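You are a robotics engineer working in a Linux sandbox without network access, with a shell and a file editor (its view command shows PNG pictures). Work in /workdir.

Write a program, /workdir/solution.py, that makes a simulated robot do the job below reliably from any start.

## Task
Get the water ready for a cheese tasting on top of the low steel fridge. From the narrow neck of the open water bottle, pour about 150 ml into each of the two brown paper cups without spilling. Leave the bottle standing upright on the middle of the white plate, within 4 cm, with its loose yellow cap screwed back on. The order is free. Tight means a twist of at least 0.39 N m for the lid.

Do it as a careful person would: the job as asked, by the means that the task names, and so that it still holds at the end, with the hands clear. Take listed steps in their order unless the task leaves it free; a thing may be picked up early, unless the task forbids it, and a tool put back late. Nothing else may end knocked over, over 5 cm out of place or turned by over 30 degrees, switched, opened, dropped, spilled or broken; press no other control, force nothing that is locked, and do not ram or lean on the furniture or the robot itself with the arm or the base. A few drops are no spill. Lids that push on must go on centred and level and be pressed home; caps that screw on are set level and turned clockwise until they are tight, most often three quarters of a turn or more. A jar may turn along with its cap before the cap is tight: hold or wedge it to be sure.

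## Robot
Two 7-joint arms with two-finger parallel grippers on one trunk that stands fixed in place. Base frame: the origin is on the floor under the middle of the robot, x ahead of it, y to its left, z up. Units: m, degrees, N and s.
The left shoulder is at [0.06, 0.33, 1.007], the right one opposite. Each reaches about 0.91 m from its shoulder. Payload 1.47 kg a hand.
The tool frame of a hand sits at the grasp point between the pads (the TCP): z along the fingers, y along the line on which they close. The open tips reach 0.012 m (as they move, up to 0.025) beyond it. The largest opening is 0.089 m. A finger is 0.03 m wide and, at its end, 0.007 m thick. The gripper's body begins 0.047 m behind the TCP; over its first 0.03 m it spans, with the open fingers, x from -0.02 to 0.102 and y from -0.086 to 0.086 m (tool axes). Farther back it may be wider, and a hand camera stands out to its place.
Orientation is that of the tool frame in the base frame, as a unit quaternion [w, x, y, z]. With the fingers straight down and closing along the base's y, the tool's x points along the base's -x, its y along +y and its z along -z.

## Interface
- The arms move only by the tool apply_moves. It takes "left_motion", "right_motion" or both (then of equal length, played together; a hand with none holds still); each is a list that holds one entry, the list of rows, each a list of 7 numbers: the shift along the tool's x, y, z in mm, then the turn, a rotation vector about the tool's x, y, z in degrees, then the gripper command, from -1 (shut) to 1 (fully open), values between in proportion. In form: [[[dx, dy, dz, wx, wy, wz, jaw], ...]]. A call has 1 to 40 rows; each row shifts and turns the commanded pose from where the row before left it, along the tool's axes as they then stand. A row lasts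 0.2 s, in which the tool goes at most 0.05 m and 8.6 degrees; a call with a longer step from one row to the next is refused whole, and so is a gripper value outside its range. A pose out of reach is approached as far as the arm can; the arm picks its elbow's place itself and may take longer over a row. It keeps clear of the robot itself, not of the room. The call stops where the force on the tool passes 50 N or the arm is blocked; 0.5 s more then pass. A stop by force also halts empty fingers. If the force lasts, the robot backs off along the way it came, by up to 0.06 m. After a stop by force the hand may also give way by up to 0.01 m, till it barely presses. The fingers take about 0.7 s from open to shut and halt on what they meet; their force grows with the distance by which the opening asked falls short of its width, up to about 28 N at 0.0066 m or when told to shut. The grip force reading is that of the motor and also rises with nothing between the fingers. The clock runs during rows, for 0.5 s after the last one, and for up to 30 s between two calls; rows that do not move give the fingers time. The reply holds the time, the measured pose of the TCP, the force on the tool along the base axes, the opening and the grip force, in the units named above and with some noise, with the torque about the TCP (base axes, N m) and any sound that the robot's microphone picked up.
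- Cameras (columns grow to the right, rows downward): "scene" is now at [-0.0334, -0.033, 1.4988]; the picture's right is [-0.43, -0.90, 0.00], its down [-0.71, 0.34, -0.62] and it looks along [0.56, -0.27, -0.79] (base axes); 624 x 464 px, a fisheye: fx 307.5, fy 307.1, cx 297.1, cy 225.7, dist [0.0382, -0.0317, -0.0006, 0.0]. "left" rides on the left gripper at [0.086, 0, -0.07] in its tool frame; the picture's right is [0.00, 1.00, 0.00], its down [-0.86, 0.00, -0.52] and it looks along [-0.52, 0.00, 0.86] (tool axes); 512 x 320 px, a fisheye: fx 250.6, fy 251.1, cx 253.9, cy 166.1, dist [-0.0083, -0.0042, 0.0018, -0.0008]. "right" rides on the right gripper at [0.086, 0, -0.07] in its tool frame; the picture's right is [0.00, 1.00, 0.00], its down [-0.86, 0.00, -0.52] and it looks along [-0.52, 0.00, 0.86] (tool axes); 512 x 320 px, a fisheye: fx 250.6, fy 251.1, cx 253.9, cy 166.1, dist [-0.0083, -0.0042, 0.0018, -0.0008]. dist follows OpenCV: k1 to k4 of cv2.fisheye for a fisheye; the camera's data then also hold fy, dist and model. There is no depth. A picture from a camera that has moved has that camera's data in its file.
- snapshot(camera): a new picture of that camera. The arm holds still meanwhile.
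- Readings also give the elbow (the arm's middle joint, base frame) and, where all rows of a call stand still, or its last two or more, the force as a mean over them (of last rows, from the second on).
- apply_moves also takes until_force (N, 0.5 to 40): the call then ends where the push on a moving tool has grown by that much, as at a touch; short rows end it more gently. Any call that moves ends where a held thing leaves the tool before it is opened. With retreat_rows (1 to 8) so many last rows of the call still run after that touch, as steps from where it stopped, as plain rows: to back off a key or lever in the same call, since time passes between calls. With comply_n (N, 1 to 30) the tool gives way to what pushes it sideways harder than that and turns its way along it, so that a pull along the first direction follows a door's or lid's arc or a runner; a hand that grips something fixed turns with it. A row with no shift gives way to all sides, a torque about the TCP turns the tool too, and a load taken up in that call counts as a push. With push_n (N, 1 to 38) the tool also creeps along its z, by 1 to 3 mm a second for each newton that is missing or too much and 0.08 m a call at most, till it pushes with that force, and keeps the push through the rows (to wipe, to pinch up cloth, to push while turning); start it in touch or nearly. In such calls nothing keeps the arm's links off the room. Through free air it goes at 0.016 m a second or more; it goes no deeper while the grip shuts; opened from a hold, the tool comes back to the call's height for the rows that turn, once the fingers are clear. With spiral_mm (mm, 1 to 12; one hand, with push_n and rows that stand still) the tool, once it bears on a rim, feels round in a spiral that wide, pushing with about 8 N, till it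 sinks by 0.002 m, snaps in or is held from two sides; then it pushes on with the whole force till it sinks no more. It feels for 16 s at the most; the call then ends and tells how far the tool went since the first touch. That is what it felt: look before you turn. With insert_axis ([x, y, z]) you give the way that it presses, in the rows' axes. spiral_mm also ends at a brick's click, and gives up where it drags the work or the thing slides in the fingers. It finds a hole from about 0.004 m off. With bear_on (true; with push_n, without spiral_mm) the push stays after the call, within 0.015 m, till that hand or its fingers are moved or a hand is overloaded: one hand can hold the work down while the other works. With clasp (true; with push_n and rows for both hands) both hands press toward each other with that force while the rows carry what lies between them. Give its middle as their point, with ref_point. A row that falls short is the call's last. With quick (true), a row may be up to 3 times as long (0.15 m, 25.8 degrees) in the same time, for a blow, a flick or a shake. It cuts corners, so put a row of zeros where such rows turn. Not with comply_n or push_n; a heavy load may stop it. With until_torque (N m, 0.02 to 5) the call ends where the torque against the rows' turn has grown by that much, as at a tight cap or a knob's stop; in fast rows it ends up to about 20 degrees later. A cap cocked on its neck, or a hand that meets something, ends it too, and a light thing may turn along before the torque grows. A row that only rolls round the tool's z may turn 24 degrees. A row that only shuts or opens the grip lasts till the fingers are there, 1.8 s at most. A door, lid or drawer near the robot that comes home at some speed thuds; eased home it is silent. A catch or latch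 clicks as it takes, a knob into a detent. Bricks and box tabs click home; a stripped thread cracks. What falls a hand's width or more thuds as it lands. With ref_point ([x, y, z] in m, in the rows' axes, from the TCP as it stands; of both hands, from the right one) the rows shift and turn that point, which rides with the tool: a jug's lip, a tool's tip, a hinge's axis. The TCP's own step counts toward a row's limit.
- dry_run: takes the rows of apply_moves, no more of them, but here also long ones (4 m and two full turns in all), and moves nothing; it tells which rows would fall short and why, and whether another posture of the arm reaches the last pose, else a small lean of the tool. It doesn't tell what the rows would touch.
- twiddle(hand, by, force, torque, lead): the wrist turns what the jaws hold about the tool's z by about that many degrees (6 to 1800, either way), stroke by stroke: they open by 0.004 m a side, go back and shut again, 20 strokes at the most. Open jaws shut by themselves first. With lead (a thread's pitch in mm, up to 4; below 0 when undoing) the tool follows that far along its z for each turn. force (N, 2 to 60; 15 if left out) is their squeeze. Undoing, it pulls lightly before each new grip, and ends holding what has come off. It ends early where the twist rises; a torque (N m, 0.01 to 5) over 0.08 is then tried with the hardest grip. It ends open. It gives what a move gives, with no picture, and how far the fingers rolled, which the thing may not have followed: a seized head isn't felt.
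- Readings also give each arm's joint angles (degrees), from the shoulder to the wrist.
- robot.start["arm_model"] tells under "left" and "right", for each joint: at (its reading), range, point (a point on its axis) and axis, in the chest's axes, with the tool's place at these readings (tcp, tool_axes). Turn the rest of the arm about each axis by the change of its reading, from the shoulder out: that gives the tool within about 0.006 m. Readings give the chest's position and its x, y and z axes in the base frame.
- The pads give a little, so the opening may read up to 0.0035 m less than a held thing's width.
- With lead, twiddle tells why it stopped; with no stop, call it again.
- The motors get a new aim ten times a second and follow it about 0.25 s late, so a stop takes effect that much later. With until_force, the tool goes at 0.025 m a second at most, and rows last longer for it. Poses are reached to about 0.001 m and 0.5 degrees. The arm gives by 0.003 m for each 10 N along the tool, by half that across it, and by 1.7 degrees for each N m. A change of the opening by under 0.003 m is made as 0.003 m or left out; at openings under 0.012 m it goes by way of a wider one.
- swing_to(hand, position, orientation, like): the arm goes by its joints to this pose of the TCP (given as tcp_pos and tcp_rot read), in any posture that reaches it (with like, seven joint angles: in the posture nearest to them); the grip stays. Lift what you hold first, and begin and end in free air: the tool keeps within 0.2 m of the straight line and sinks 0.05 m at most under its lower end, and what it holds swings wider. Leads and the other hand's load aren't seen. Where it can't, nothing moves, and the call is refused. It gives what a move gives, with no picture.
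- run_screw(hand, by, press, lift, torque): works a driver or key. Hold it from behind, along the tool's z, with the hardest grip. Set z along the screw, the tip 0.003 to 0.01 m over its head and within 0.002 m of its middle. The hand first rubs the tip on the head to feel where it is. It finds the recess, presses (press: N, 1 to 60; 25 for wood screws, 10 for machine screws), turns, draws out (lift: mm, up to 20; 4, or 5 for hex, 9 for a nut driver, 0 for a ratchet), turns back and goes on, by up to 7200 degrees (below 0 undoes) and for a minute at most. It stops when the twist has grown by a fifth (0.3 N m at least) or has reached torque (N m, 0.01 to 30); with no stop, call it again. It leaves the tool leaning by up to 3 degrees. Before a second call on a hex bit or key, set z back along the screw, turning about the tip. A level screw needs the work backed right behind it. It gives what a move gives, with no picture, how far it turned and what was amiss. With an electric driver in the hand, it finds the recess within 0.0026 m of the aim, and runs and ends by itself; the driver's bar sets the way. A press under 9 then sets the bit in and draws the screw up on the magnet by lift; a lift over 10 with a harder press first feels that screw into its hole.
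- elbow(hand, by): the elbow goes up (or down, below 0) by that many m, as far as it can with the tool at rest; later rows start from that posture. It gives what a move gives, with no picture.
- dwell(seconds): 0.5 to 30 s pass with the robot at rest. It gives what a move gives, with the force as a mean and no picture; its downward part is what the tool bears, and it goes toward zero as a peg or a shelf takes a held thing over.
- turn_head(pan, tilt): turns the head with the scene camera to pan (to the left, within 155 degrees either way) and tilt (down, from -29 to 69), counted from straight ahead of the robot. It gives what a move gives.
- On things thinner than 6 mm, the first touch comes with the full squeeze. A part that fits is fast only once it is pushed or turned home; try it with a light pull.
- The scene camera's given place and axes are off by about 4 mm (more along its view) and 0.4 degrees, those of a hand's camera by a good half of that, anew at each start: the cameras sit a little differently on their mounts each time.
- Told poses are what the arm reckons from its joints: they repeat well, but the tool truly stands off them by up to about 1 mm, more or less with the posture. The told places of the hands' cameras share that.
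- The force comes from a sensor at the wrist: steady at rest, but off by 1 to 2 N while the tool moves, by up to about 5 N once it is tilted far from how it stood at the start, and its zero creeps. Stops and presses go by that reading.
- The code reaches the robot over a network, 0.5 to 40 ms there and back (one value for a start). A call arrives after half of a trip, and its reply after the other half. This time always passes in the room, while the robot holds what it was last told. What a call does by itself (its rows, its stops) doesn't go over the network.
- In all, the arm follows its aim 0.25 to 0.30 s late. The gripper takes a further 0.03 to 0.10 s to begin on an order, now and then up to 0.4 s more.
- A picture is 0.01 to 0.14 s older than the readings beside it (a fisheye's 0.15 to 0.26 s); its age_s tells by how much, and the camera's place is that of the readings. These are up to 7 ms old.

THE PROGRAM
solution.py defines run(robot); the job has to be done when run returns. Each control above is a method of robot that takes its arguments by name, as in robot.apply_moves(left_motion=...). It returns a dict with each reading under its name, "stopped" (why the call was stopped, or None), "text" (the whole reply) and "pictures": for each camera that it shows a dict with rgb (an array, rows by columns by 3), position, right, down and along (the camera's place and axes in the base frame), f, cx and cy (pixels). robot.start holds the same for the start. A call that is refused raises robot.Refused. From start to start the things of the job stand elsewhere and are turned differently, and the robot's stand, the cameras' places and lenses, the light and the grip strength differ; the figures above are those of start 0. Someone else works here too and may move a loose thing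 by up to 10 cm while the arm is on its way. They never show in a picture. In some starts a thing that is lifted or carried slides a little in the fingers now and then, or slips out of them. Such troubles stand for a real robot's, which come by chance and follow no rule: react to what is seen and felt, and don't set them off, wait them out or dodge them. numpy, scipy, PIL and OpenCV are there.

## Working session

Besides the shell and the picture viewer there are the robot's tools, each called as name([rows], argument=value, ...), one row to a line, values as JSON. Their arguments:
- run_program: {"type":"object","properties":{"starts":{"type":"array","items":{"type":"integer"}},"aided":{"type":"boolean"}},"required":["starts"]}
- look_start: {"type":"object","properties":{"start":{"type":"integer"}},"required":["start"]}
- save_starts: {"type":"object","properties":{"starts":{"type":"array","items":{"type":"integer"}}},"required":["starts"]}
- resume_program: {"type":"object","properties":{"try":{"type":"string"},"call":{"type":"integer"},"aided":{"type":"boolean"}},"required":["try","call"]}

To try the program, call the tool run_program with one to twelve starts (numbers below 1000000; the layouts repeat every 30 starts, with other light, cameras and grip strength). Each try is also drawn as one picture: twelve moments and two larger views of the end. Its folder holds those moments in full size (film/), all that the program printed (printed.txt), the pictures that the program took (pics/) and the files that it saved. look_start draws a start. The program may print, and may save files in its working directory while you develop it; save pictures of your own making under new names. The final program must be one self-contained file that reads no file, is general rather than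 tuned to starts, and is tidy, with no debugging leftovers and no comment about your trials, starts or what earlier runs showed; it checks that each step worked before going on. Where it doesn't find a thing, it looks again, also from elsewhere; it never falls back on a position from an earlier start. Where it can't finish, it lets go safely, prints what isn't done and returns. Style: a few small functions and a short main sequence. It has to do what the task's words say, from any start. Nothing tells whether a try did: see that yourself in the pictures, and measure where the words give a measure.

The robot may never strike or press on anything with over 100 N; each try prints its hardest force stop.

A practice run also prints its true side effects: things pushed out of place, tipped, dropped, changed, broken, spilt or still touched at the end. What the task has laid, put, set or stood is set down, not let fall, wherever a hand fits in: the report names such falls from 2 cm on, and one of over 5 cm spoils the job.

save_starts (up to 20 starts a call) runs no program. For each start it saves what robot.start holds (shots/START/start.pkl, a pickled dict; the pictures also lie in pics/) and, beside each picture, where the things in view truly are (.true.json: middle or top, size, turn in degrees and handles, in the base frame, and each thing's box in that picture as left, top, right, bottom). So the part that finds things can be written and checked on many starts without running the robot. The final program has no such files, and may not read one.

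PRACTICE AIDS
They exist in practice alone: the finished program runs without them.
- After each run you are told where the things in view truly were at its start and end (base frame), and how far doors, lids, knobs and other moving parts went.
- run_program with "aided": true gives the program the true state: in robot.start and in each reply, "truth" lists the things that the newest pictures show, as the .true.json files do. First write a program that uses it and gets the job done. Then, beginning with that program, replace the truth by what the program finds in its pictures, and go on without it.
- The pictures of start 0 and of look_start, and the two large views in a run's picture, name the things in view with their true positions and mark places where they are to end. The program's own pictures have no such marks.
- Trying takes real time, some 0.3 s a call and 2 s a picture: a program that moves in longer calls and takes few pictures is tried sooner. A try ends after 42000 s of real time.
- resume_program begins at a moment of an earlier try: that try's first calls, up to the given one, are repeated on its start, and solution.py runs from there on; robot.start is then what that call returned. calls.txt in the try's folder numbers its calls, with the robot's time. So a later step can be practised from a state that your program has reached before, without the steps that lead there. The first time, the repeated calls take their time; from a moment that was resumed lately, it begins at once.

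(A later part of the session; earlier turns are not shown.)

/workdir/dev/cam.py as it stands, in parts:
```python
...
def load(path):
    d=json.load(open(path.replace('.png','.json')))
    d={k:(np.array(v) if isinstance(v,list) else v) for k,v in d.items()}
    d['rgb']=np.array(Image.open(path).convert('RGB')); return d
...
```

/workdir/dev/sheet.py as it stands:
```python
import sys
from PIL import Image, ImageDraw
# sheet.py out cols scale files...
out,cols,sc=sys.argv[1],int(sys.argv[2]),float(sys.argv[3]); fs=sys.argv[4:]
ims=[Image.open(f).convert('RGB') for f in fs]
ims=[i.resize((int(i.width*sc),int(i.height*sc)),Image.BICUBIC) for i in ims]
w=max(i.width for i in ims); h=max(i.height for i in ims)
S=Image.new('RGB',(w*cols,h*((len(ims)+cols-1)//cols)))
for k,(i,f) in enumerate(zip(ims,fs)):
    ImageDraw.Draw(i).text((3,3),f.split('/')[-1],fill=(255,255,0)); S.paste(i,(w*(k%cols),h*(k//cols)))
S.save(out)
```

run_program(starts=[30,31,32,35,37,41,42,43,50,51,57,59])

```text
start 30: the program ran to its end; ended at 18 s after 13 calls; force stops 0; side effects: none; picture: runs/009_start30/film.png
truly, at the start (base frame, m): water bottle middle [0.837, 0.019, 0.976], turned 166.0 degrees; paper cup middle [0.649, -0.131, 0.926], turned 106.0 degrees; paper cup middle [0.581, -0.381, 0.926], turned 124.0 degrees; tasting plate middle [0.528, 0.202, 0.88], turned 163.0 degrees
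truly, at the end (base frame, m): water bottle middle [0.837, 0.019, 0.976], turned 166.0 degrees; paper cup middle [0.649, -0.131, 0.926], turned 106.0 degrees; paper cup middle [0.581, -0.381, 0.926], turned 124.0 degrees; tasting plate middle [0.528, 0.202, 0.88], turned 163.0 degrees

start 31: the program ran to its end; ended at 17 s after 13 calls; force stops 0; side effects: none; picture: runs/009_start31/film.png
truly, at the start (base frame, m): water bottle middle [0.522, 0.086, 0.976], turned -18.0 degrees; paper cup middle [0.663, 0.03, 0.926], turned -153.0 degrees; paper cup middle [0.459, -0.28, 0.926], turned -147.0 degrees; tasting plate middle [0.463, 0.288, 0.88], turned 163.0 degrees; sandwich press switch middle [0.601, 0.25, 0.898], turned to -7.0 degrees (shut -7.0, open 7.0)
truly, at the end (base frame, m): water bottle middle [0.522, 0.086, 0.976], turned -18.0 degrees; paper cup middle [0.663, 0.03, 0.926], turned -153.0 degrees; paper cup middle [0.459, -0.28, 0.926], turned -147.0 degrees; tasting plate middle [0.463, 0.288, 0.88], turned 163.0 degrees; dial middle [0.642, -0.22, 0.918], turned to 0.0 degrees (shut 0.0, open 355.0); sandwich press switch middle [0.601, 0.25, 0.898], turned to -7.0 degrees (shut -7.0, open 7.0)
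truly, parts that move: sandwich press switch turns from -7 (shut) to 7 (open) degrees: -7 at the start, -7 to -7 on the way, -7 at the end; sandwich press lid turns from 0 (shut) to 100 (open) degrees: -0 at the start, -0 to -0 on the way, -0 at the end; dial turns from 0 (shut) to 355 (open) degrees: 0 at the start, 0 to 0 on the way, 0 at the end

start 32: the program ran to its end; ended at 17 s after 13 calls; force stops 0; side effects: none; picture: runs/009_start32/film.png
truly, at the start (base frame, m): water bottle middle [0.522, 0.099, 0.976], turned -75.0 degrees; paper cup middle [0.843, 0.045, 0.926], turned -9.0 degrees; paper cup middle [0.543, -0.026, 0.926], turned -88.0 degrees; tasting plate middle [0.572, 0.407, 0.88], turned -143.0 degrees
truly, at the end (base frame, m): water bottle middle [0.522, 0.099, 0.976], turned -75.0 degrees; paper cup middle [0.843, 0.045, 0.926], turned -9.0 degrees; paper cup middle [0.543, -0.026, 0.926], turned -88.0 degrees; tasting plate middle [0.572, 0.407, 0.88], turned -143.0 degrees

start 35: the program ran to its end; ended at 18 s after 13 calls; force stops 0; side effects: none; picture: runs/009_start35/film.png
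truly, at the start (base frame, m): water bottle middle [0.46, -0.073, 0.976], turned 85.0 degrees; paper cup middle [0.665, -0.12, 0.926], turned 100.0 degrees; paper cup middle [0.491, -0.321, 0.926], turned 101.0 degrees; tasting plate middle [0.556, 0.111, 0.88], turned -81.0 degrees
truly, at the end (base frame, m): water bottle middle [0.46, -0.073, 0.976], turned 85.0 degrees; paper cup middle [0.665, -0.12, 0.926], turned 100.0 degrees; paper cup middle [0.491, -0.321, 0.926], turned 101.0 degrees; tasting plate middle [0.556, 0.111, 0.88], turned -81.0 degrees

start 37: the program ran to its end; ended at 17 s after 13 calls; force stops 0; side effects: none; picture: runs/009_start37/film.png
truly, at the start (base frame, m): water bottle middle [0.767, -0.015, 0.976], turned -90.0 degrees; paper cup middle [0.536, -0.03, 0.926], turned -110.0 degrees; paper cup middle [0.612, -0.256, 0.926], turned -112.0 degrees; tasting plate middle [0.535, 0.416, 0.88], turned 5.0 degrees
truly, at the end (base frame, m): water bottle middle [0.767, -0.015, 0.976], turned -90.0 degrees; paper cup middle [0.536, -0.03, 0.926], turned -110.0 degrees; paper cup middle [0.612, -0.256, 0.926], turned -112.0 degrees; tasting plate middle [0.535, 0.416, 0.88], turned 5.0 degrees

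start 41: the program crashed; ended at 1 s after 2 calls; force stops 0; side effects: none; picture: runs/009_start41/film.png
truly, at the start (base frame, m): water bottle middle [0.59, 0.052, 0.976], turned -177.0 degrees; paper cup middle [0.574, -0.058, 0.926], turned 74.0 degrees; paper cup middle [0.507, -0.295, 0.926], turned 28.0 degrees; tasting plate middle [0.505, 0.322, 0.88], turned 81.0 degrees; sandwich press switch middle [0.662, 0.2, 0.898], turned to -7.0 degrees (shut -7.0, open 7.0)
truly, at the end (base frame, m): water bottle middle [0.59, 0.052, 0.976], turned -177.0 degrees; paper cup middle [0.574, -0.058, 0.926], turned 74.0 degrees; paper cup middle [0.507, -0.295, 0.926], turned 28.0 degrees; tasting plate middle [0.505, 0.322, 0.88], turned 81.0 degrees; sandwich press switch middle [0.662, 0.2, 0.898], turned to -7.0 degrees (shut -7.0, open 7.0)
truly, parts that move: sandwich press switch turns from -7 (shut) to 7 (open) degrees: -7 at the start, -7 to -7 on the way, -7 at the end
Traceback (most recent call last):
  File "solution.py", line 121, in run
    B.swing(h,*P(sg,0.31),[20,-30,0,120,0,30,0])
    ~~~~~~~^^^^^^^^^^^^^^^^^^^^^^^^^^^^^^^^^^^^^
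  File "solution.py", line 81, in swing
    return s.call('swing_to',hand=h,position=[float(x) for x in p],orientation=mat2quat(R),**kw)
           ~~~~~~^^^^^^^^^^^^^^^^^^^^^^^^^^^^^^^^^^^^^^^^^^^^^^^^^^^^^^^^^^^^^^^^^^^^^^^^^^^^^^^
  File "solution.py", line 51, in call
    t=time.time(); c=s.last['clock']; r=getattr(s.r,name)(**kw); s.last={**s.last,**r}
                                        ~~~~~~~~~~~~~~~~~^^^^^^
Refused: it found no way there; nothing moved

start 42: the program ran to its end; ended at 16 s after 13 calls; force stops 0; side effects: none; picture: runs/009_start42/film.png
truly, at the start (base frame, m): water bottle middle [0.432, -0.007, 0.976], turned -57.0 degrees; paper cup middle [0.624, -0.363, 0.926], turned 158.0 degrees; paper cup middle [0.417, -0.13, 0.926], turned -104.0 degrees; tasting plate middle [0.485, 0.242, 0.88], turned 126.0 degrees
truly, at the end (base frame, m): water bottle middle [0.432, -0.007, 0.976], turned -57.0 degrees; paper cup middle [0.624, -0.363, 0.926], turned 158.0 degrees; paper cup middle [0.417, -0.13, 0.926], turned -104.0 degrees; tasting plate middle [0.485, 0.242, 0.88], turned 126.0 degrees

start 43: the program ran to its end; ended at 18 s after 13 calls; force stops 0; side effects: none; picture: runs/009_start43/film.png
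truly, at the start (base frame, m): water bottle middle [0.695, 0.029, 0.976], turned 160.0 degrees; paper cup middle [0.732, -0.25, 0.926], turned 8.0 degrees; paper cup middle [0.709, -0.111, 0.926], turned -165.0 degrees; tasting plate middle [0.596, 0.265, 0.88], turned -110.0 degrees
truly, at the end (base frame, m): water bottle middle [0.695, 0.029, 0.976], turned 160.0 degrees; paper cup middle [0.732, -0.25, 0.926], turned 8.0 degrees; paper cup middle [0.709, -0.111, 0.926], turned -165.0 degrees; tasting plate middle [0.596, 0.265, 0.88], turned -110.0 degrees

start 50: the program crashed; ended at 1 s after 2 calls; force stops 0; side effects: none; picture: runs/009_start50/film.png
truly, at the start (base frame, m): water bottle middle [0.472, -0.06, 0.976], turned -97.0 degrees; paper cup middle [0.602, 0.026, 0.926], turned 163.0 degrees; paper cup middle [0.534, -0.206, 0.926], turned 49.0 degrees; tasting plate middle [0.58, 0.201, 0.88], turned 2.0 degrees
truly, at the end (base frame, m): water bottle middle [0.472, -0.06, 0.976], turned -97.0 degrees; paper cup middle [0.602, 0.026, 0.926], turned 163.0 degrees; paper cup middle [0.534, -0.206, 0.926], turned 49.0 degrees; tasting plate middle [0.58, 0.201, 0.88], turned 2.0 degrees
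Traceback (most recent call last):
  File "solution.py", line 121, in run
    B.swing(h,*P(sg,0.31),[20,-30,0,120,0,30,0])
    ~~~~~~~^^^^^^^^^^^^^^^^^^^^^^^^^^^^^^^^^^^^^
  File "solution.py", line 81, in swing
    return s.call('swing_to',hand=h,position=[float(x) for x in p],orientation=mat2quat(R),**kw)
           ~~~~~~^^^^^^^^^^^^^^^^^^^^^^^^^^^^^^^^^^^^^^^^^^^^^^^^^^^^^^^^^^^^^^^^^^^^^^^^^^^^^^^
  File "solution.py", line 51, in call
    t=time.time(); c=s.last['clock']; r=getattr(s.r,name)(**kw); s.last={**s.last,**r}
                                        ~~~~~~~~~~~~~~~~~^^^^^^
Refused: it found no way there; nothing moved

start 51: the program ran to its end; ended at 17 s after 13 calls; force stops 0; side effects: none; picture: runs/009_start51/film.png
truly, at the start (base frame, m): water bottle middle [0.771, 0.097, 0.976], turned 137.0 degrees; paper cup middle [0.713, -0.092, 0.926], turned 138.0 degrees; paper cup middle [0.579, -0.325, 0.926], turned 118.0 degrees; tasting plate middle [0.525, 0.287, 0.88], turned 179.0 degrees
truly, at the end (base frame, m): water bottle middle [0.771, 0.097, 0.976], turned 137.0 degrees; paper cup middle [0.713, -0.092, 0.926], turned 138.0 degrees; paper cup middle [0.579, -0.325, 0.926], turned 118.0 degrees; tasting plate middle [0.525, 0.287, 0.88], turned 179.0 degrees

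start 57: the program ran to its end; ended at 16 s after 13 calls; force stops 0; side effects: none; picture: runs/009_start57/film.png
truly, at the start (base frame, m): water bottle middle [0.501, -0.085, 0.976], turned 43.0 degrees; paper cup middle [0.843, -0.182, 0.926], turned 93.0 degrees; paper cup middle [0.702, -0.107, 0.926], turned 54.0 degrees; tasting plate middle [0.539, 0.343, 0.88], turned -174.0 degrees
truly, at the end (base frame, m): water bottle middle [0.501, -0.085, 0.976], turned 43.0 degrees; paper cup middle [0.843, -0.182, 0.926], turned 93.0 degrees; paper cup middle [0.702, -0.107, 0.926], turned 54.0 degrees; tasting plate middle [0.539, 0.343, 0.88], turned -174.0 degrees

start 59: the program ran to its end; ended at 17 s after 13 calls; force stops 0; side effects: none; picture: runs/009_start59/film.png
truly, at the start (base frame, m): water bottle middle [0.806, 0.078, 0.976], turned -15.0 degrees; paper cup middle [0.842, -0.044, 0.926], turned -35.0 degrees; paper cup middle [0.556, -0.268, 0.926], turned 151.0 degrees; tasting plate middle [0.539, 0.383, 0.88], turned 130.0 degrees
truly, at the end (base frame, m): water bottle middle [0.806, 0.078, 0.976], turned -15.0 degrees; paper cup middle [0.842, -0.044, 0.926], turned -35.0 degrees; paper cup middle [0.556, -0.268, 0.926], turned 151.0 degrees; tasting plate middle [0.539, 0.383, 0.88], turned 130.0 degrees
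```

```bash
cd /workdir; ls runs; R=$(ls -d runs/*start59); python3 dev/sheet.py view/a.png 4 0.85 $(ls $R/pics/*.png | grep -v 000_ | sort)
```

```text
003_start1
004_start1
005_start1
006_start1
007_start4
008_start4
009_start30
009_start31
009_start32
009_start35
009_start37
009_start41
009_start42
009_start43
009_start50
009_start51
009_start57
009_start59
```

View /workdir/view/a.png

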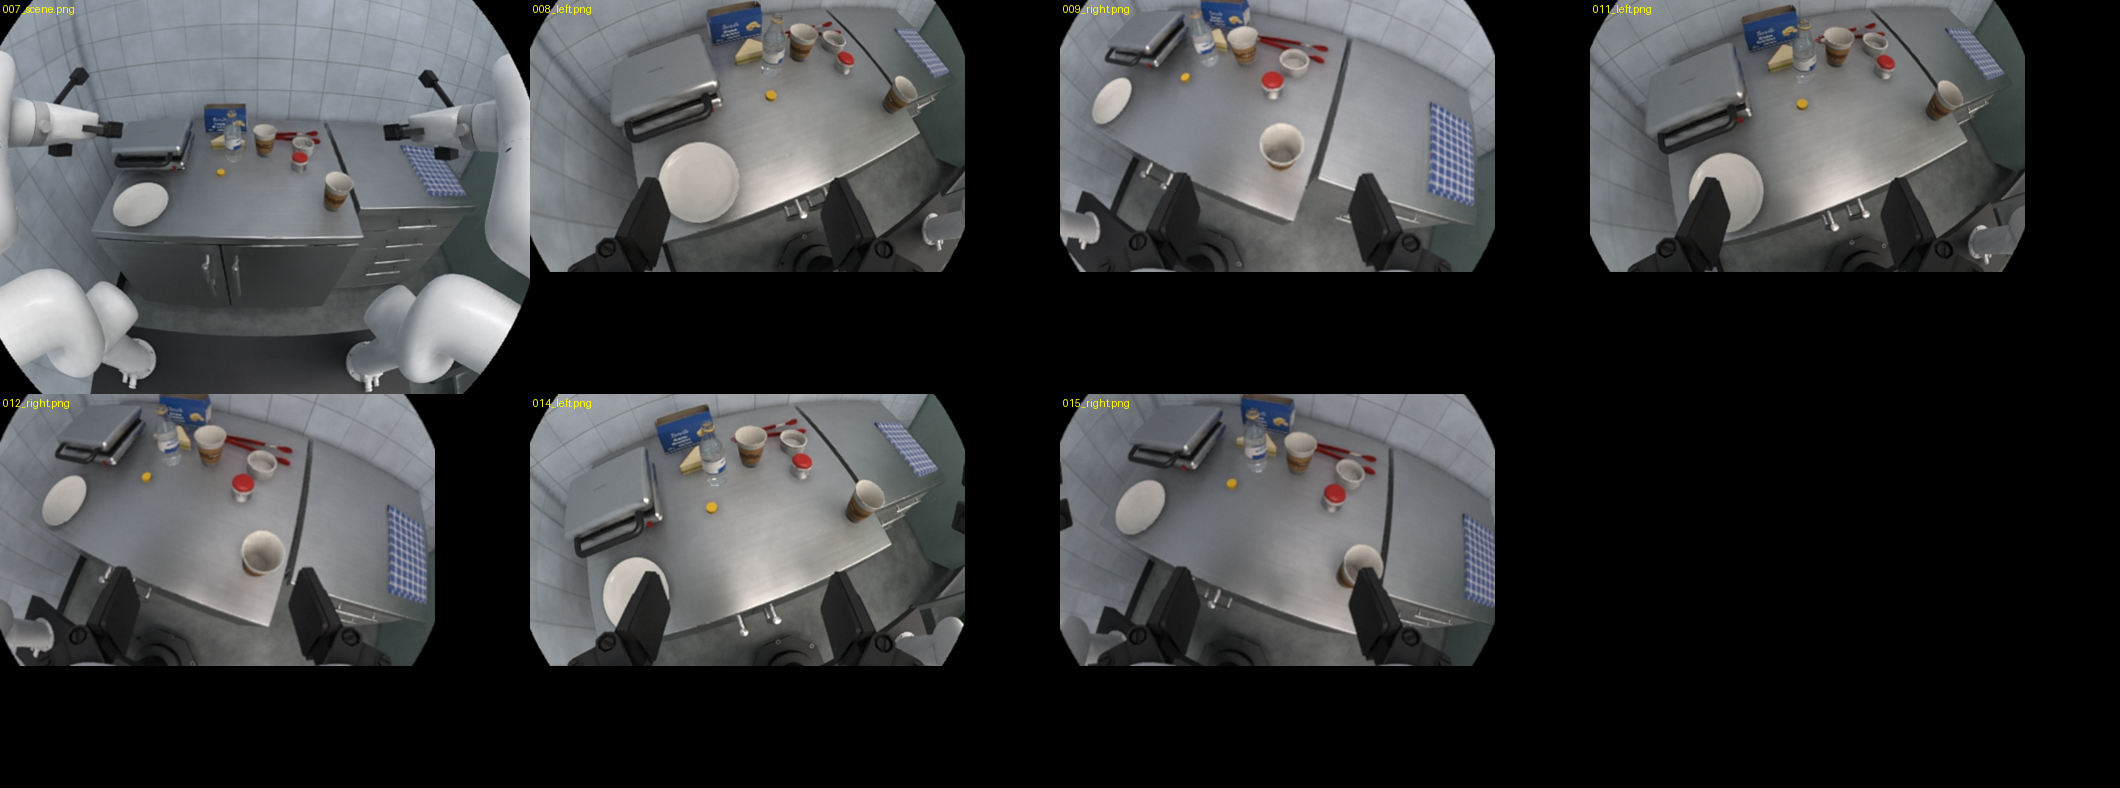

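```bash
mkdir -p /workdir/src; cd /workdir; cat > src/10_base.py <<'EOF'
"""Pour two cups of water, screw the cap on the bottle and stand the bottle on the plate."""
import cv2
import numpy as np
from scipy import ndimage
from scipy.spatial.transform import Rotation

# Sizes in metres; heights count from the foot of the thing.
TOP = 0.87
BOTTLE_H, BOTTLE_R, MOUTH_R = 0.213, 0.032, 0.0125
RING_H, RING_R = 0.198, 0.0154
CUP_H, CUP_R = 0.112, 0.045
CAP_H, CAP_R = 0.013, 0.016
PLATE_H, PLATE_R = 0.02, 0.099
CLUTTER_H = 0.11

UP = np.array([0.0, 0.0, 1.0])


class Trouble(Exception):
    """A step that can't be done."""


# ---------------------------------------------------------------- geometry

def turn(vector):
    return Rotation.from_rotvec(vector).as_matrix()


def turn_between(a, b):
    """The rotation vector that takes the axes a to the axes b."""
    return Rotation.from_matrix(b @ a.T).as_rotvec()


def heading(azimuth):
    return np.array([np.cos(np.radians(azimuth)), np.sin(np.radians(azimuth)), 0.0])


def bearing(vector):
    return np.degrees(np.arctan2(vector[1], vector[0]))


def above(xy, height):
    return np.array([xy[0], xy[1], TOP + height])


def axes(azimuth, pitch):
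    """Tool axes: fingers toward the azimuth and pitched down, pads upright, camera uppermost."""
    z = np.cos(np.radians(pitch)) * heading(azimuth) - np.sin(np.radians(pitch)) * UP
    y = heading(azimuth - 90)
    return np.column_stack([np.cross(y, z), y, z])


def grid(centre, reach, step):
    """Points of a square grid round a centre, as rows by columns by 2."""
    offsets = np.arange(-reach, reach + step / 2, step)
    return np.stack(np.meshgrid(centre[0] + offsets, centre[1] + offsets, indexing="ij"), -1)

EOF
cat > src/20_sight.py <<'EOF'

# ---------------------------------------------------------------- sight

class View:
    """One picture, split into colour cues that can be read at points of the room."""

    def __init__(self, picture):
        self.picture = picture
        self.position = np.array(picture["position"])
        self.axes = np.array([picture[k] for k in ("right", "down", "along")])
        rgb = cv2.GaussianBlur(picture["rgb"].astype(np.float32), (0, 0), 0.7)
        rgb /= np.median(rgb[rgb.min(2) > 25], axis=0)
        red, green, blue = np.moveaxis(rgb + 0.05, 2, 0)
        warm, ruddy = np.log(red / blue), np.log(red / green)
        lit = (red > 0.3) & (ruddy < 0.85)
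        self.light = np.log((red + green + blue) / 3)
        self.cool = -warm
        self.brown = np.clip(warm / 0.3 - 0.8, 0, 1) * np.clip(ruddy / 0.1 - 0.7, 0, 1) * lit
        self.yellow = np.clip((green - blue) / (green + 0.2), 0, 1) * (ruddy < 0.55)

    def pixels(self, points):
        x, y, z = np.moveaxis((points - self.position) @ self.axes.T, -1, 0)
        off = np.hypot(x, y) + 1e-9
        angle = np.arctan2(off, z)
        bent = angle * np.polyval([*self.picture["dist"][::-1], 1], np.minimum(angle, 1.2) ** 2) / off
        return (self.picture["cx"] + self.picture["f"] * bent * x,
                self.picture["cy"] + self.picture["fy"] * bent * y)

    def read(self, cue, points):
        """The cue where the points show; nan outside the picture."""
        u, v = self.pixels(points)
        return ndimage.map_coordinates(cue, [v, u], order=1, cval=np.nan)

    def circle(self, cue, xy, radius, height, angles):
        """The cue along level circles; the angles count from the side that faces the camera."""
        toward = self.position[:2] - xy
        angle = np.arctan2(toward[..., 1:], toward[..., :1]) + np.radians(angles)
        x, y = xy[..., :1] + radius * np.cos(angle), xy[..., 1:] + radius * np.sin(angle)
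        return self.read(cue, np.stack(np.broadcast_arrays(x, y, TOP + height), -1))

    def step(self, cue, xy, radius, height, angles, gap):
        """How much higher the cue is just inside the circles than just outside."""
        return self.circle(cue, xy, radius - gap, height, angles) - self.circle(cue, xy, radius + gap, height, angles)


def mean(values):
    return np.nan_to_num(values).mean(-1)


def around(count):
    return np.arange(count) * 360 / count


def sleeve_score(view, xy):
    front = [-50, -25, 0, 25, 50]
    sleeve = sum(mean(view.circle(view.brown, xy, 0.029 + 0.12 * h, h, front)) for h in (0.03, 0.055, 0.08)) / 3
    return sleeve * (1 - mean(view.circle(view.brown, xy, 0.03, CUP_H, around(6))))


def rim_score(view, xy):
    return mean(np.minimum(np.abs(view.step(view.light, xy, CUP_R, CUP_H, around(48), 0.002)), 0.2)) / 0.2


def ring_score(view, xy):
    ring, outside, inside = (view.circle(view.yellow, xy, r, RING_H, around(12)) for r in (0.0145, 0.024, 0.004))
    return mean(np.clip(ring - np.maximum(outside, 0.7 * inside), -0.15, 0.15)) / 0.15


def cap_score(view, xy):
    inside, outside = (view.circle(view.yellow, xy, r, CAP_H - 0.004, around(10)) for r in (0.011, 0.025))
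    return mean(np.minimum(inside, 0.6) - 1.5 * outside) / 0.6


def plate_score(view, xy):
    return mean(np.clip(view.step(view.light, xy, PLATE_R, PLATE_H, around(24), 0.007), -0.1, 0.2)) / 0.2


def peak(views, score, points, apart_from=()):
    """The point with the best mean score over the views, and that score."""
    total = sum(score(view, points) for view in views) / len(views)
    for other in apart_from:
        total[np.linalg.norm(points - other, axis=-1) < 2 * CUP_R] = 0
    best = np.unravel_index(total.argmax(), total.shape)
    return points[best], total[best]

EOF
cat > dev/data.py <<'EOF'
import pickle,json,glob,re,time,sys
from PIL import Image
def src(*names):
    return ''.join(open(f).read() for n in names for f in glob.glob(f'/workdir/src/{n}*.py'))
def truth_of(s):
    out={}
    for c in ['scene','left','right']:
        for t in json.load(open(f'/workdir/shots/{s%30}/pics/000_{c}.true.json'))['things']:
            out.setdefault(t['name'],set()).add(tuple(t['centre'][:2]))
    return {k:sorted(v) for k,v in out.items()}
def surveys():
    for f in sorted(glob.glob('/workdir/runs/*/survey.pkl')):
        yield int(re.search(r'start(\d+)',f).group(1)),pickle.load(open(f,'rb'))[0]
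def starts():
    for s in range(30):
        d=pickle.load(open(f'/workdir/shots/{s}/start.pkl','rb')); yield s,[d['pictures'][c] for c in ('scene','left','right')]
EOF
cat > dev/tp.py <<'EOF'
import sys; sys.path.insert(0,'dev')
from data import *
exec(src('10','20'))
np.set_printoptions(precision=3,suppress=True,linewidth=200)
def err(p,ts): return round(1000*min(np.linalg.norm(p-t) for t in ts))
for s,pics in (surveys() if sys.argv[1]=='s' else starts()):
    t0=time.time(); V=[View(p) for p in pics]; T=truth_of(s); t1=time.time()
    G=lambda st:grid((0.66,0.02),0.56,st)[int(0.2/st):-int(0.2/st)]
    out=[]
    c1,s1=peak(V,sleeve_score,G(0.01)); c2,s2=peak(V,sleeve_score,G(0.01),[c1]); c3,s3=peak(V,sleeve_score,G(0.01),[c1,c2])
    r1,q1=peak(V[1:],rim_score,grid(c1,0.03,0.002)); r2,q2=peak(V[1:],rim_score,grid(c2,0.03,0.002))
    out.append(f"cups {err(c1,T['paper cup'])},{err(c2,T['paper cup'])} ({s1:.2f} {s2:.2f} | {s3:.2f}) rim {err(r1,T['paper cup'])},{err(r2,T['paper cup'])} ({q1:.2f} {q2:.2f})")
    for name,sc,st in (('water bottle',ring_score,0.005),('tasting plate',plate_score,0.008),('lid',cap_score,0.006)):
        p,a=peak(V,sc,G(st)); _,b=peak(V,sc,G(st),[p])
        out.append(f"{name[-6:]} {err(p,T[name]) if name in T else p} ({a:.2f}|{b:.2f})")
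    print(s,'  '.join(out),round(t1-t0,1),round(time.time()-t1,1))
EOF
python3 dev/tp.py s
```

```text
30 cups 1,1 (0.76 0.75 | 0.34) rim 1,1 (0.65 0.56)  bottle 3 (0.13|0.08)   plate 4 (0.84|0.33)  lid [0.712 0.024] (0.65|0.11) 0.1 3.9
31 cups 3,1 (0.74 0.44 | 0.33) rim 3,2 (0.54 0.63)  bottle 2 (0.64|0.12)   plate 5 (0.78|0.35)  lid [0.658 0.12 ] (0.60|0.11) 0.1 3.6
32 cups 6,8 (0.78 0.52 | 0.35) rim 4,5 (0.53 0.61)  bottle 3 (0.50|0.09)   plate 3 (0.82|0.35)  lid [0.76 0.12] (0.58|0.08) 0.1 3.6
35 cups 11,1 (0.66 0.41 | 0.38) rim 9,1 (0.58 0.51)  bottle 3 (0.25|0.11)   plate 9 (0.75|0.34)  lid [0.712 0.024] (0.62|0.04) 0.1 3.6
37 cups 6,4 (0.71 0.61 | 0.34) rim 4,6 (0.70 0.73)  bottle 6 (0.50|0.11)   plate 6 (0.85|0.33)  lid [0.664 0.072] (0.74|0.06) 0.1 3.6
42 cups 7,342 (0.68 0.33 | 0.31) rim 4,307 (0.69 0.21)  bottle 4 (0.67|0.10)   plate 2 (0.83|0.34)  lid [0.664 0.024] (0.75|0.08) 0.1 3.6
43 cups 1,2 (0.87 0.87 | 0.34) rim 1,2 (0.75 0.66)  bottle 1 (0.58|0.10)   plate 3 (0.94|0.35)  lid [0.76 0.12] (0.50|0.09) 0.1 3.7
51 cups 11,5 (0.77 0.69 | 0.36) rim 4,4 (0.66 0.64)  bottle 4 (0.33|0.09)   plate 3 (0.89|0.39)  lid [0.712 0.018] (0.75|0.09) 0.1 3.6
57 cups 4,9 (0.72 0.72 | 0.32) rim 2,6 (0.49 0.58)  bottle 1 (0.27|0.09)   plate 5 (0.91|0.34)  lid [0.712 0.072] (0.67|0.06) 0.1 3.5
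59 cups 10,4 (0.84 0.59 | 0.28) rim 8,4 (0.55 0.54)  bottle 16 (0.13|0.07)   plate 10 (0.84|0.37)  lid [0.712 0.12 ] (0.69|0.06) 0.1 3.6
```

```bash
cd /workdir; python3 - <<'EOF'
s=open('src/20_sight.py').read()
a=s.index('def ring_score'); b=s.index('def cap_score')
s=s[:a]+'''def cup_score(view, xy):
    pale = mean(np.clip(view.step(view.light, xy, CUP_R, CUP_H, around(12), 0.006), -0.1, 0.2)) / 0.2
    return sleeve_score(view, xy) + 0.5 * pale


def ring_score(view, xy):
    ring, outside, inside = (-view.circle(view.cool, xy, r, RING_H, around(12)) for r in (0.0145, 0.025, 0.004))
    return mean(np.clip(ring - np.maximum(outside, 0.5 * (inside + outside)), -0.1, 0.25)) / 0.25


def bottle_score(view, xy):
    label, line = (view.circle(view.cool, xy, BOTTLE_R, h, [-50, -25, 0, 25, 50]) for h in (0.098, 0.068))
    return ring_score(view, xy) + 0.3 * mean(np.clip((line - label) / 0.4, 0, 1))


'''+s[b:]
s+='''
def bare_top(views, points, seeds):
    """Where some view sees the smooth steel that the seeds lie on."""
    bare = np.zeros(points.shape[:2], bool)
    on_top = np.dstack([points, np.full(bare.shape, TOP)])
    near_seed = np.min([np.linalg.norm(points - seed, axis=-1) for seed in seeds], 0) < 0.075
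    for view in views:
        edges = sum(ndimage.gaussian_gradient_magnitude(cue, 1.0) for cue in (view.light, 0.5 * view.cool))
        smooth = ndimage.binary_opening(view.read(edges, on_top) < 0.035, iterations=2)
        patches, _ = ndimage.label(smooth)
        if (patches[near_seed] > 0).any():
            bare |= patches == np.bincount(patches[near_seed & smooth]).argmax()
    return bare
'''
open('src/20_sight.py','w').write(s)
s=open('dev/tp.py').read().replace('sleeve_score','cup_score').replace("ring_score","bottle_score")
open('dev/tp.py','w').write(s)
EOF
python3 dev/tp.py s; python3 dev/tp.py t | cut -c1-150
cat > dev/tb.py <<'EOF'
import sys; sys.path.insert(0,'dev')
from data import *
exec(src('10','20'))
ims=[]
for s,pics in surveys():
    V=[View(p) for p in pics]; T=truth_of(s); G=grid((0.66,0.02),0.56,0.004)[50:-50]
    t=time.time(); m=bare_top(V,G,[np.array(x) for x in T['paper cup']+T['water bottle']]); 
    u,v=V[0].pixels(np.dstack([G,np.full(m.shape,TOP)])); im=cv2.remap(pics[0]['rgb'],u.astype('f4'),v.astype('f4'),1)
    im=np.clip(im*1.4,0,255); im[m]=im[m]*0.6+[0,90,0]; ims.append(cv2.resize(im.astype('u1')[::-1,::-1],None,fx=1.6,fy=1.6))
print(time.time()-t)
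while len(ims)%4: ims.append(ims[0]*0)
Image.fromarray(np.vstack([np.hstack(ims[i:i+4]) for i in range(0,min(len(ims),16),4)])).save('view/a.png')
EOF
python3 dev/tb.py
```

```text
30 cups 1,1 (1.14 1.02 | 0.32) rim 1,1 (0.65 0.56)  bottle 3 (0.65|0.33)   plate 4 (0.84|0.33)  lid [0.712 0.024] (0.65|0.11) 0.1 5.0
31 cups 3,1 (0.98 0.61 | 0.41) rim 3,2 (0.54 0.63)  bottle 2 (0.87|0.30)   plate 5 (0.78|0.35)  lid [0.658 0.12 ] (0.60|0.11) 0.1 4.5
32 cups 6,5 (1.08 0.69 | 0.32) rim 4,5 (0.53 0.61)  bottle 3 (0.72|0.39)   plate 3 (0.82|0.35)  lid [0.76 0.12] (0.58|0.08) 0.1 4.6
35 cups 5,1 (0.86 0.63 | 0.37) rim 9,1 (0.58 0.51)  bottle 3 (0.43|0.30)   plate 9 (0.75|0.34)  lid [0.712 0.024] (0.62|0.04) 0.1 4.5
37 cups 6,4 (1.02 0.83 | 0.31) rim 4,6 (0.70 0.73)  bottle 6 (0.83|0.32)   plate 6 (0.85|0.33)  lid [0.664 0.072] (0.74|0.06) 0.1 4.5
42 cups 5,3 (0.98 0.44 | 0.31) rim 4,1 (0.69 0.64)  bottle 4 (0.87|0.29)   plate 2 (0.83|0.34)  lid [0.664 0.024] (0.75|0.08) 0.1 4.5
43 cups 1,2 (1.23 1.21 | 0.31) rim 1,2 (0.75 0.66)  bottle 1 (0.81|0.33)   plate 3 (0.94|0.35)  lid [0.76 0.12] (0.50|0.09) 0.1 4.2
51 cups 5,11 (1.05 1.03 | 0.34) rim 4,4 (0.64 0.66)  bottle 4 (0.67|0.32)   plate 3 (0.89|0.39)  lid [0.712 0.018] (0.75|0.09) 0.1 4.4
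57 cups 4,9 (1.05 0.99 | 0.35) rim 2,6 (0.49 0.58)  bottle 1 (0.47|0.30)   plate 5 (0.91|0.34)  lid [0.712 0.072] (0.67|0.06) 0.1 4.5
59 cups 10,4 (1.20 0.84 | 0.31) rim 8,4 (0.55 0.54)  bottle 9 (0.67|0.30)   plate 10 (0.84|0.37)  lid [0.712 0.12 ] (0.69|0.06) 0.1 4.4
0 cups 1,9 (1.04 0.81 | 0.43) rim 6,8 (0.48 0.41)  bottle 2 (0.47|0.36)   plate 4 (0.98|0.47)  lid [0.706 0.018] (0.69|0.04) 0.1 2.0
1 cups 9,3 (0.89 0.80 | 0.31) rim 11,29 (0.69 0.37)  bottle 2 (0.43|0.37)   plate 5 (0.90|0.39)  lid [0.652 0.114] (0.44|0.14) 0.1 2.0
2 cups 9,5 (1.13 0.97 | 0.33) rim 13,5 (0.45 0.53)  bottle 8 (0.49|0.41)   plate 5 (0.91|0.37)  lid [0.754 0.12 ] (0.34|0.08) 0.1 1.9
3 cups 7,9 (0.94 0.74 | 0.36) rim 6,9 (0.60 0.47)  bottle 5 (0.60|0.38)   plate 4 (0.95|0.39)  lid [0.706 0.072] (0.57|0.05) 0.1 2.0
4 cups 6,6 (1.03 0.72 | 0.37) rim 4,3 (0.71 0.62)  bottle 1 (0.49|0.43)   plate 0 (0.83|0.39)  lid [0.706 0.066] (0.51|0.08) 0.1 1.9
5 cups 11,5 (1.02 0.88 | 0.40) rim 3,8 (0.65 0.43)  bottle 5 (0.69|0.46)   plate 3 (0.94|0.40)  lid [0.706 0.018] (0.62|0.11) 0.1 2.0
6 cups 6,4 (0.94 0.93 | 0.40) rim 8,0 (0.53 0.61)  bottle 4 (0.64|0.58)   plate 5 (1.00|0.39)  lid [0.706 0.12 ] (0.29|0.11) 0.1 1.9
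7 cups 6,6 (1.07 1.02 | 0.35) rim 3,2 (0.58 0.64)  bottle 2 (0.81|0.49)   plate 5 (0.98|0.36)  lid [0.658 0.072] (0.67|0.13) 0.1 2.0
8 cups 11,12 (0.92 0.75 | 0.36) rim 9,13 (0.50 0.46)  bottle 113 (0.43|0.34)   plate 5 (0.91|0.34)  lid [0.706 0.066] (0.53|0.06) 0.0 2.0
9 cups 6,1 (1.10 0.90 | 0.45) rim 4,5 (0.65 0.49)  bottle 4 (0.99|0.39)   plate 6 (0.96|0.36)  lid [0.712 0.072] (0.64|0.10) 0.1 1.9
10 cups 9,3 (0.95 0.95 | 0.43) rim 1,3 (0.53 0.47)  bottle 205 (0.47|0.43)   plate 4 (1.00|0.48)  lid [0.706 0.018] (0.66|0.08) 0.1 2.0
11 cups 6,4 (1.10 0.97 | 0.42) rim 8,6 (0.54 0.57)  bottle 2 (0.50|0.43)   plate 7 (0.96|0.38)  lid [0.706 0.072] (0.24|0.17) 0.1 2.0
12 cups 5,3 (1.12 0.62 | 0.43) rim 2,3 (0.51 0.51)  bottle 4 (0.95|0.43)   plate 2 (1.00|0.37)  lid [0.658 0.018] (0.66|0.08) 0.1 1.9
13 cups 10,1 (1.00 0.68 | 0.38) rim 4,7 (0.60 0.38)  bottle 196 (0.46|0.41)   plate 9 (0.89|0.40)  lid [0.754 0.114] (0.45|0.04) 0.1 1.9
14 cups 1,6 (0.94 0.65 | 0.41) rim 1,3 (0.66 0.61)  bottle 3 (0.67|0.35)   plate 3 (1.00|0.43)  lid [0.706 0.066] (0.45|0.07) 0.1 1.9
15 cups 5,4 (0.92 0.84 | 0.40) rim 1,2 (0.51 0.62)  bottle 4 (0.78|0.39)   plate 1 (1.00|0.43)  lid [0.706 0.066] (0.46|0.07) 0.1 2.0
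16 cups 8,8 (1.03 0.70 | 0.39) rim 2,4 (0.66 0.53)  bottle 4 (0.60|0.46)   plate 4 (0.97|0.43)  lid [0.706 0.12 ] (0.54|0.09) 0.1 1.9
17 cups 2,4 (0.79 0.66 | 0.41) rim 4,4 (0.46 0.58)  bottle 1 (0.69|0.41)   plate 3 (0.94|0.46)  lid [0.652 0.066] (0.56|0.08) 0.1 1.9
18 cups 3,3 (1.05 0.64 | 0.35) rim 8,9 (0.63 0.42)  bottle 3 (0.45|0.36)   plate 3 (0.99|0.38)  lid [0.706 0.066] (0.67|0.09) 0.1 1.9
19 cups 4,6 (0.96 0.65 | 0.35) rim 5,4 (0.68 0.56)  bottle 142 (0.44|0.34)   plate 1 (0.93|0.41)  lid [0.658 0.072] (0.54|0.09) 0.1 1.9
20 cups 4,6 (0.96 0.94 | 0.40) rim 4,0 (0.58 0.61)  bottle 3 (0.82|0.49)   plate 3 (0.99|0.46)  lid [0.706 0.072] (0.26|0.09) 0.0 1.9
21 cups 5,4 (1.19 0.81 | 0.41) rim 1,4 (0.60 0.47)  bottle 6 (0.74|0.36)   plate 3 (1.00|0.47)  lid [0.706 0.018] (0.70|0.05) 0.1 1.9
22 cups 6,9 (0.82 0.71 | 0.39) rim 3,8 (0.59 0.49)  bottle 217 (0.44|0.44)   plate 8 (0.86|0.42)  lid [0.658 0.114] (0.46|0.15) 0.0 1.5
23 cups 6,12 (0.77 0.74 | 0.39) rim 17,4 (0.43 0.45)  bottle 3 (0.49|0.43)   plate 5 (0.87|0.39)  lid [0.706 0.072] (0.45|0.10) 0.0 1.4
24 cups 4,5 (1.05 0.99 | 0.45) rim 4,4 (0.48 0.68)  bottle 4 (0.94|0.42)   plate 4 (0.96|0.46)  lid [0.658 0.066] (0.69|0.11) 0.0 1.4
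25 cups 3,6 (1.02 0.64 | 0.39) rim 3,6 (0.62 0.47)  bottle 8 (0.38|0.37)   plate 6 (0.95|0.42)  lid [0.712 0.066] (0.54|0.10) 0.0 1.4
26 cups 9,7 (0.98 0.89 | 0.41) rim 2,1 (0.55 0.58)  bottle 5 (0.44|0.44)   plate 2 (0.96|0.34)  lid [0.658 0.018] (0.56|0.06) 0.0 1.4
27 cups 4,4 (0.88 0.76 | 0.38) rim 14,14 (0.53 0.50)  bottle 5 (0.66|0.38)   plate 3 (0.89|0.44)  lid [0.706 0.066] (0.43|0.10) 0.0 1.4
28 cups 4,2 (1.12 1.08 | 0.40) rim 2,2 (0.63 0.58)  bottle 4 (0.63|0.51)   plate 1 (1.00|0.41)  lid [0.658 0.018] (0.67|0.13) 0.0 1.4
29 cups 4,13 (0.98 0.96 | 0.34) rim 4,24 (0.44 0.47)  bottle 77 (0.36|0.31)   plate 3 (0.69|0.32)  lid [0.712 0.12 ] (0.35|0.08) 0.0 1.6
0.0738377571105957
```

View /workdir/view/a.png

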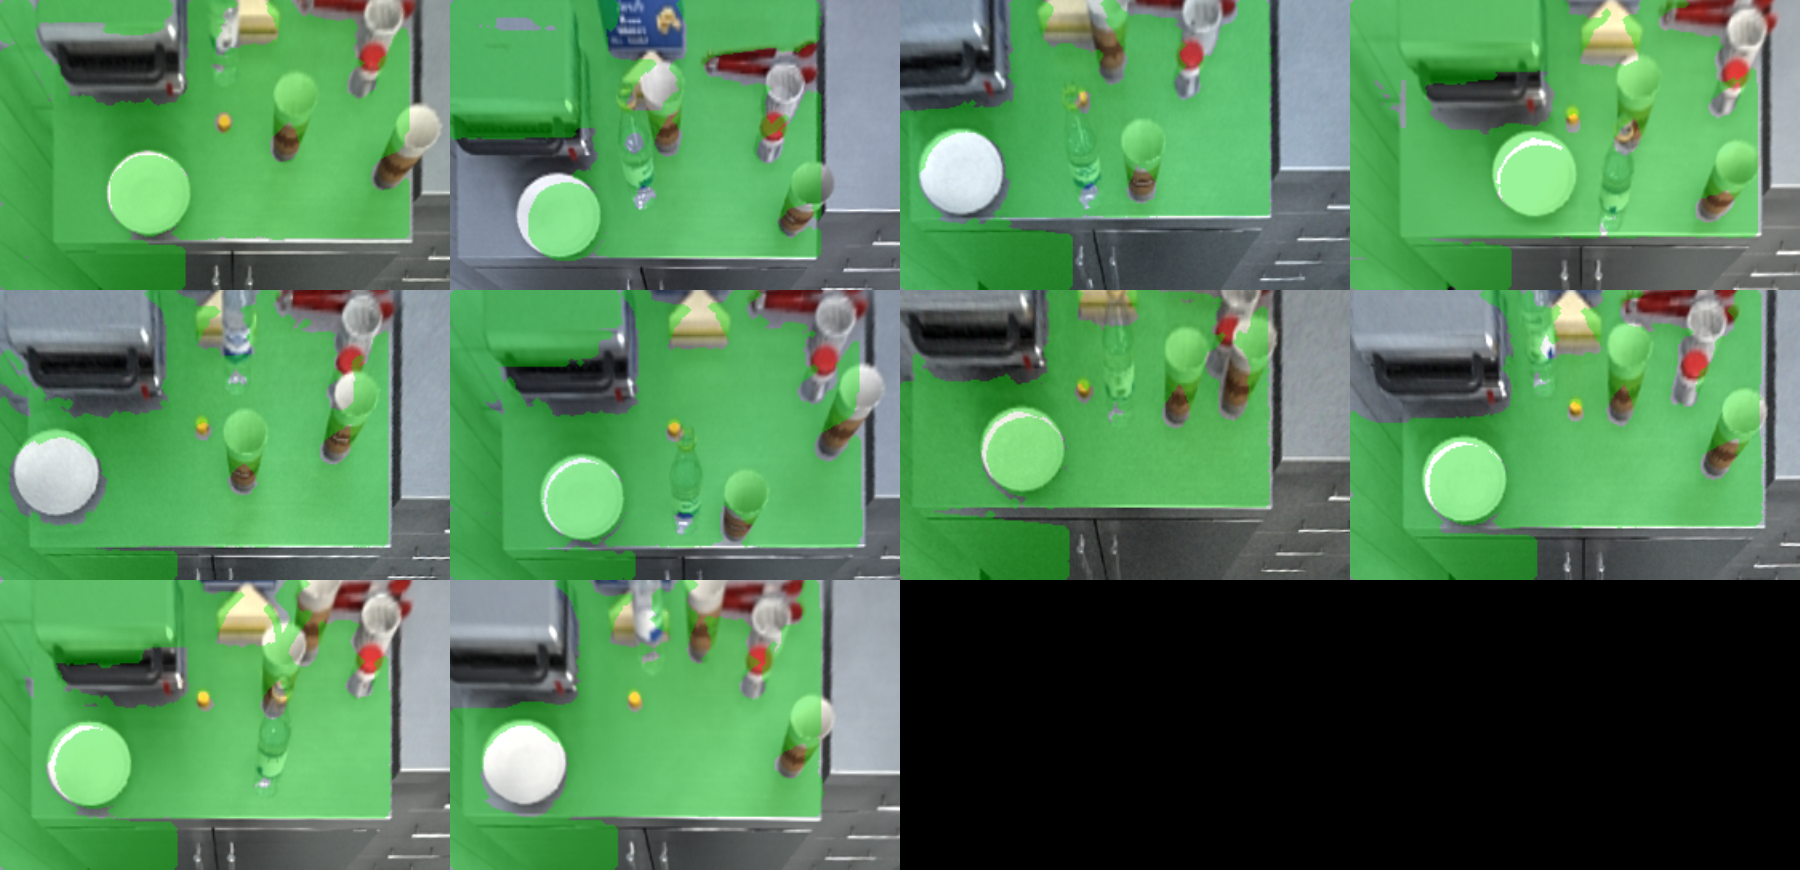

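```bash
cd /workdir; python3 - <<'EOF'
s=open('src/20_sight.py').read()
a=s.index('def bare_top')
s=s[:a]+'''def front_edge(views):
    """How far ahead the fridge top begins: where its steel meets the darker front."""
    x, y = np.meshgrid(np.arange(0.25, 0.6, 0.004), np.arange(-0.25, 0.35, 0.01), indexing="ij")
    points = np.dstack([x, y, np.full(x.shape, TOP)])
    rise = sum(np.nan_to_num(view.read(view.light, points + [0.012, 0, 0]) - view.read(view.light, points - [0.012, 0, 0]))
               for view in views)
    return x[np.median(rise, 1).argmax(), 0]


def clutter_points(views, front):
    """Places on the top where most views show something other than plain steel."""
    xy = grid((front + 0.5, 0.0), 0.48, 0.008)
    points = np.dstack([xy, np.full(xy.shape[:2], TOP)])
    votes = []
    for view in views:
        edges = ndimage.gaussian_gradient_magnitude(view.light, 1.0)
        busy = (edges > 0.05) | (view.light < -0.7) | (np.abs(view.cool) > 0.25)
        votes.append(view.read(ndimage.binary_closing(busy, iterations=3).astype(float), points))
    votes = np.array(votes)
    return xy[ndimage.binary_opening(np.nansum(votes, 0) >= 0.75 * np.isfinite(votes).sum(0).clip(2))]
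'''
a=s.index('def bottle_score'); b=s.index('def cap_score')
s=s[:a]+'''def bottle_score(view, xy):
    label, band = (view.circle(view.cool, xy, BOTTLE_R, h, [-50, -25, 0, 25, 50]) for h in (0.098, 0.068))
    return ring_score(view, xy) + 0.4 * mean(np.clip((band - 2 * np.abs(label)) / 0.4, -0.5, 1))


'''+s[b:]
open('src/20_sight.py','w').write(s)
EOF
cat > dev/tb.py <<'EOF'
import sys; sys.path.insert(0,'dev')
from data import *
exec(src('10','20'))
ims=[]
for s,pics in surveys():
    V=[View(p) for p in pics]; T=truth_of(s); G=grid((0.66,0.02),0.56,0.004)[30:-30]
    f=front_edge(V); C=clutter_points(V,f)
    u,v=V[0].pixels(np.dstack([G,np.full(G.shape[:2],TOP)])); im=cv2.remap(pics[0]['rgb'],u.astype('f4'),v.astype('f4'),1)
    im=np.clip(im*1.4,0,255).astype('u1'); ij=np.round((C-G[0,0])/0.004).astype(int); ij=ij[(ij>=0).all(1)&(ij<G.shape[:2]).all(1)]
    im[ij[:,0],ij[:,1]]=(255,0,255); im[int((f-G[0,0,0])/0.004),::2]=(0,255,0); ims.append(cv2.resize(im[::-1,::-1],None,fx=1.6,fy=1.6))
while len(ims)%4: ims.append(ims[0]*0)
Image.fromarray(np.vstack([np.hstack(ims[i:i+4]) for i in range(0,min(len(ims),12),4)])).save('view/a.png')
for name,data in (('s',surveys()),('t',starts())):
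  out=[]
  for s,pics in data:
    V=[View(p) for p in pics]; T=truth_of(s); G=grid((0.66,0.02),0.56,0.005)[40:-40]; b=np.array(T['water bottle'][0]); cups=[np.array(c) for c in T['paper cup']]
    p,a=peak(V,bottle_score,grid(b,0.015,0.005)); _,c=peak(V,bottle_score,G,cups+[b]); out.append(f"{s}:{a:.2f}|{c:.2f}")
  print(' '.join(out))
EOF
python3 dev/tb.py
```

```text
30:0.42|0.13 31:0.85|0.26 32:0.68|0.10 35:0.29|0.10 37:0.83|0.08 42:0.61|0.13 43:0.64|0.10 51:0.46|0.10 57:0.37|0.08 59:0.55|0.11
0:0.30|0.34 1:0.31|0.40 2:0.48|0.22 3:0.43|0.27 4:0.38|0.31 5:0.52|0.33 6:0.65|0.53 7:0.82|0.23 8:0.14|0.29 9:0.98|0.28 10:0.22|0.31 11:0.31|0.33 12:0.95|0.22 13:0.26|0.35 14:0.51|0.22 15:0.64|0.22 16:0.55|0.26 17:0.70|0.34 18:0.33|0.22 19:0.18|0.26 20:0.75|0.33 21:0.51|0.25 22:0.27|0.41 23:0.51|0.22 24:1.03|0.24 25:0.28|0.29 26:0.31|0.26 27:0.53|0.32 28:0.60|0.39 29:0.19|0.22
```

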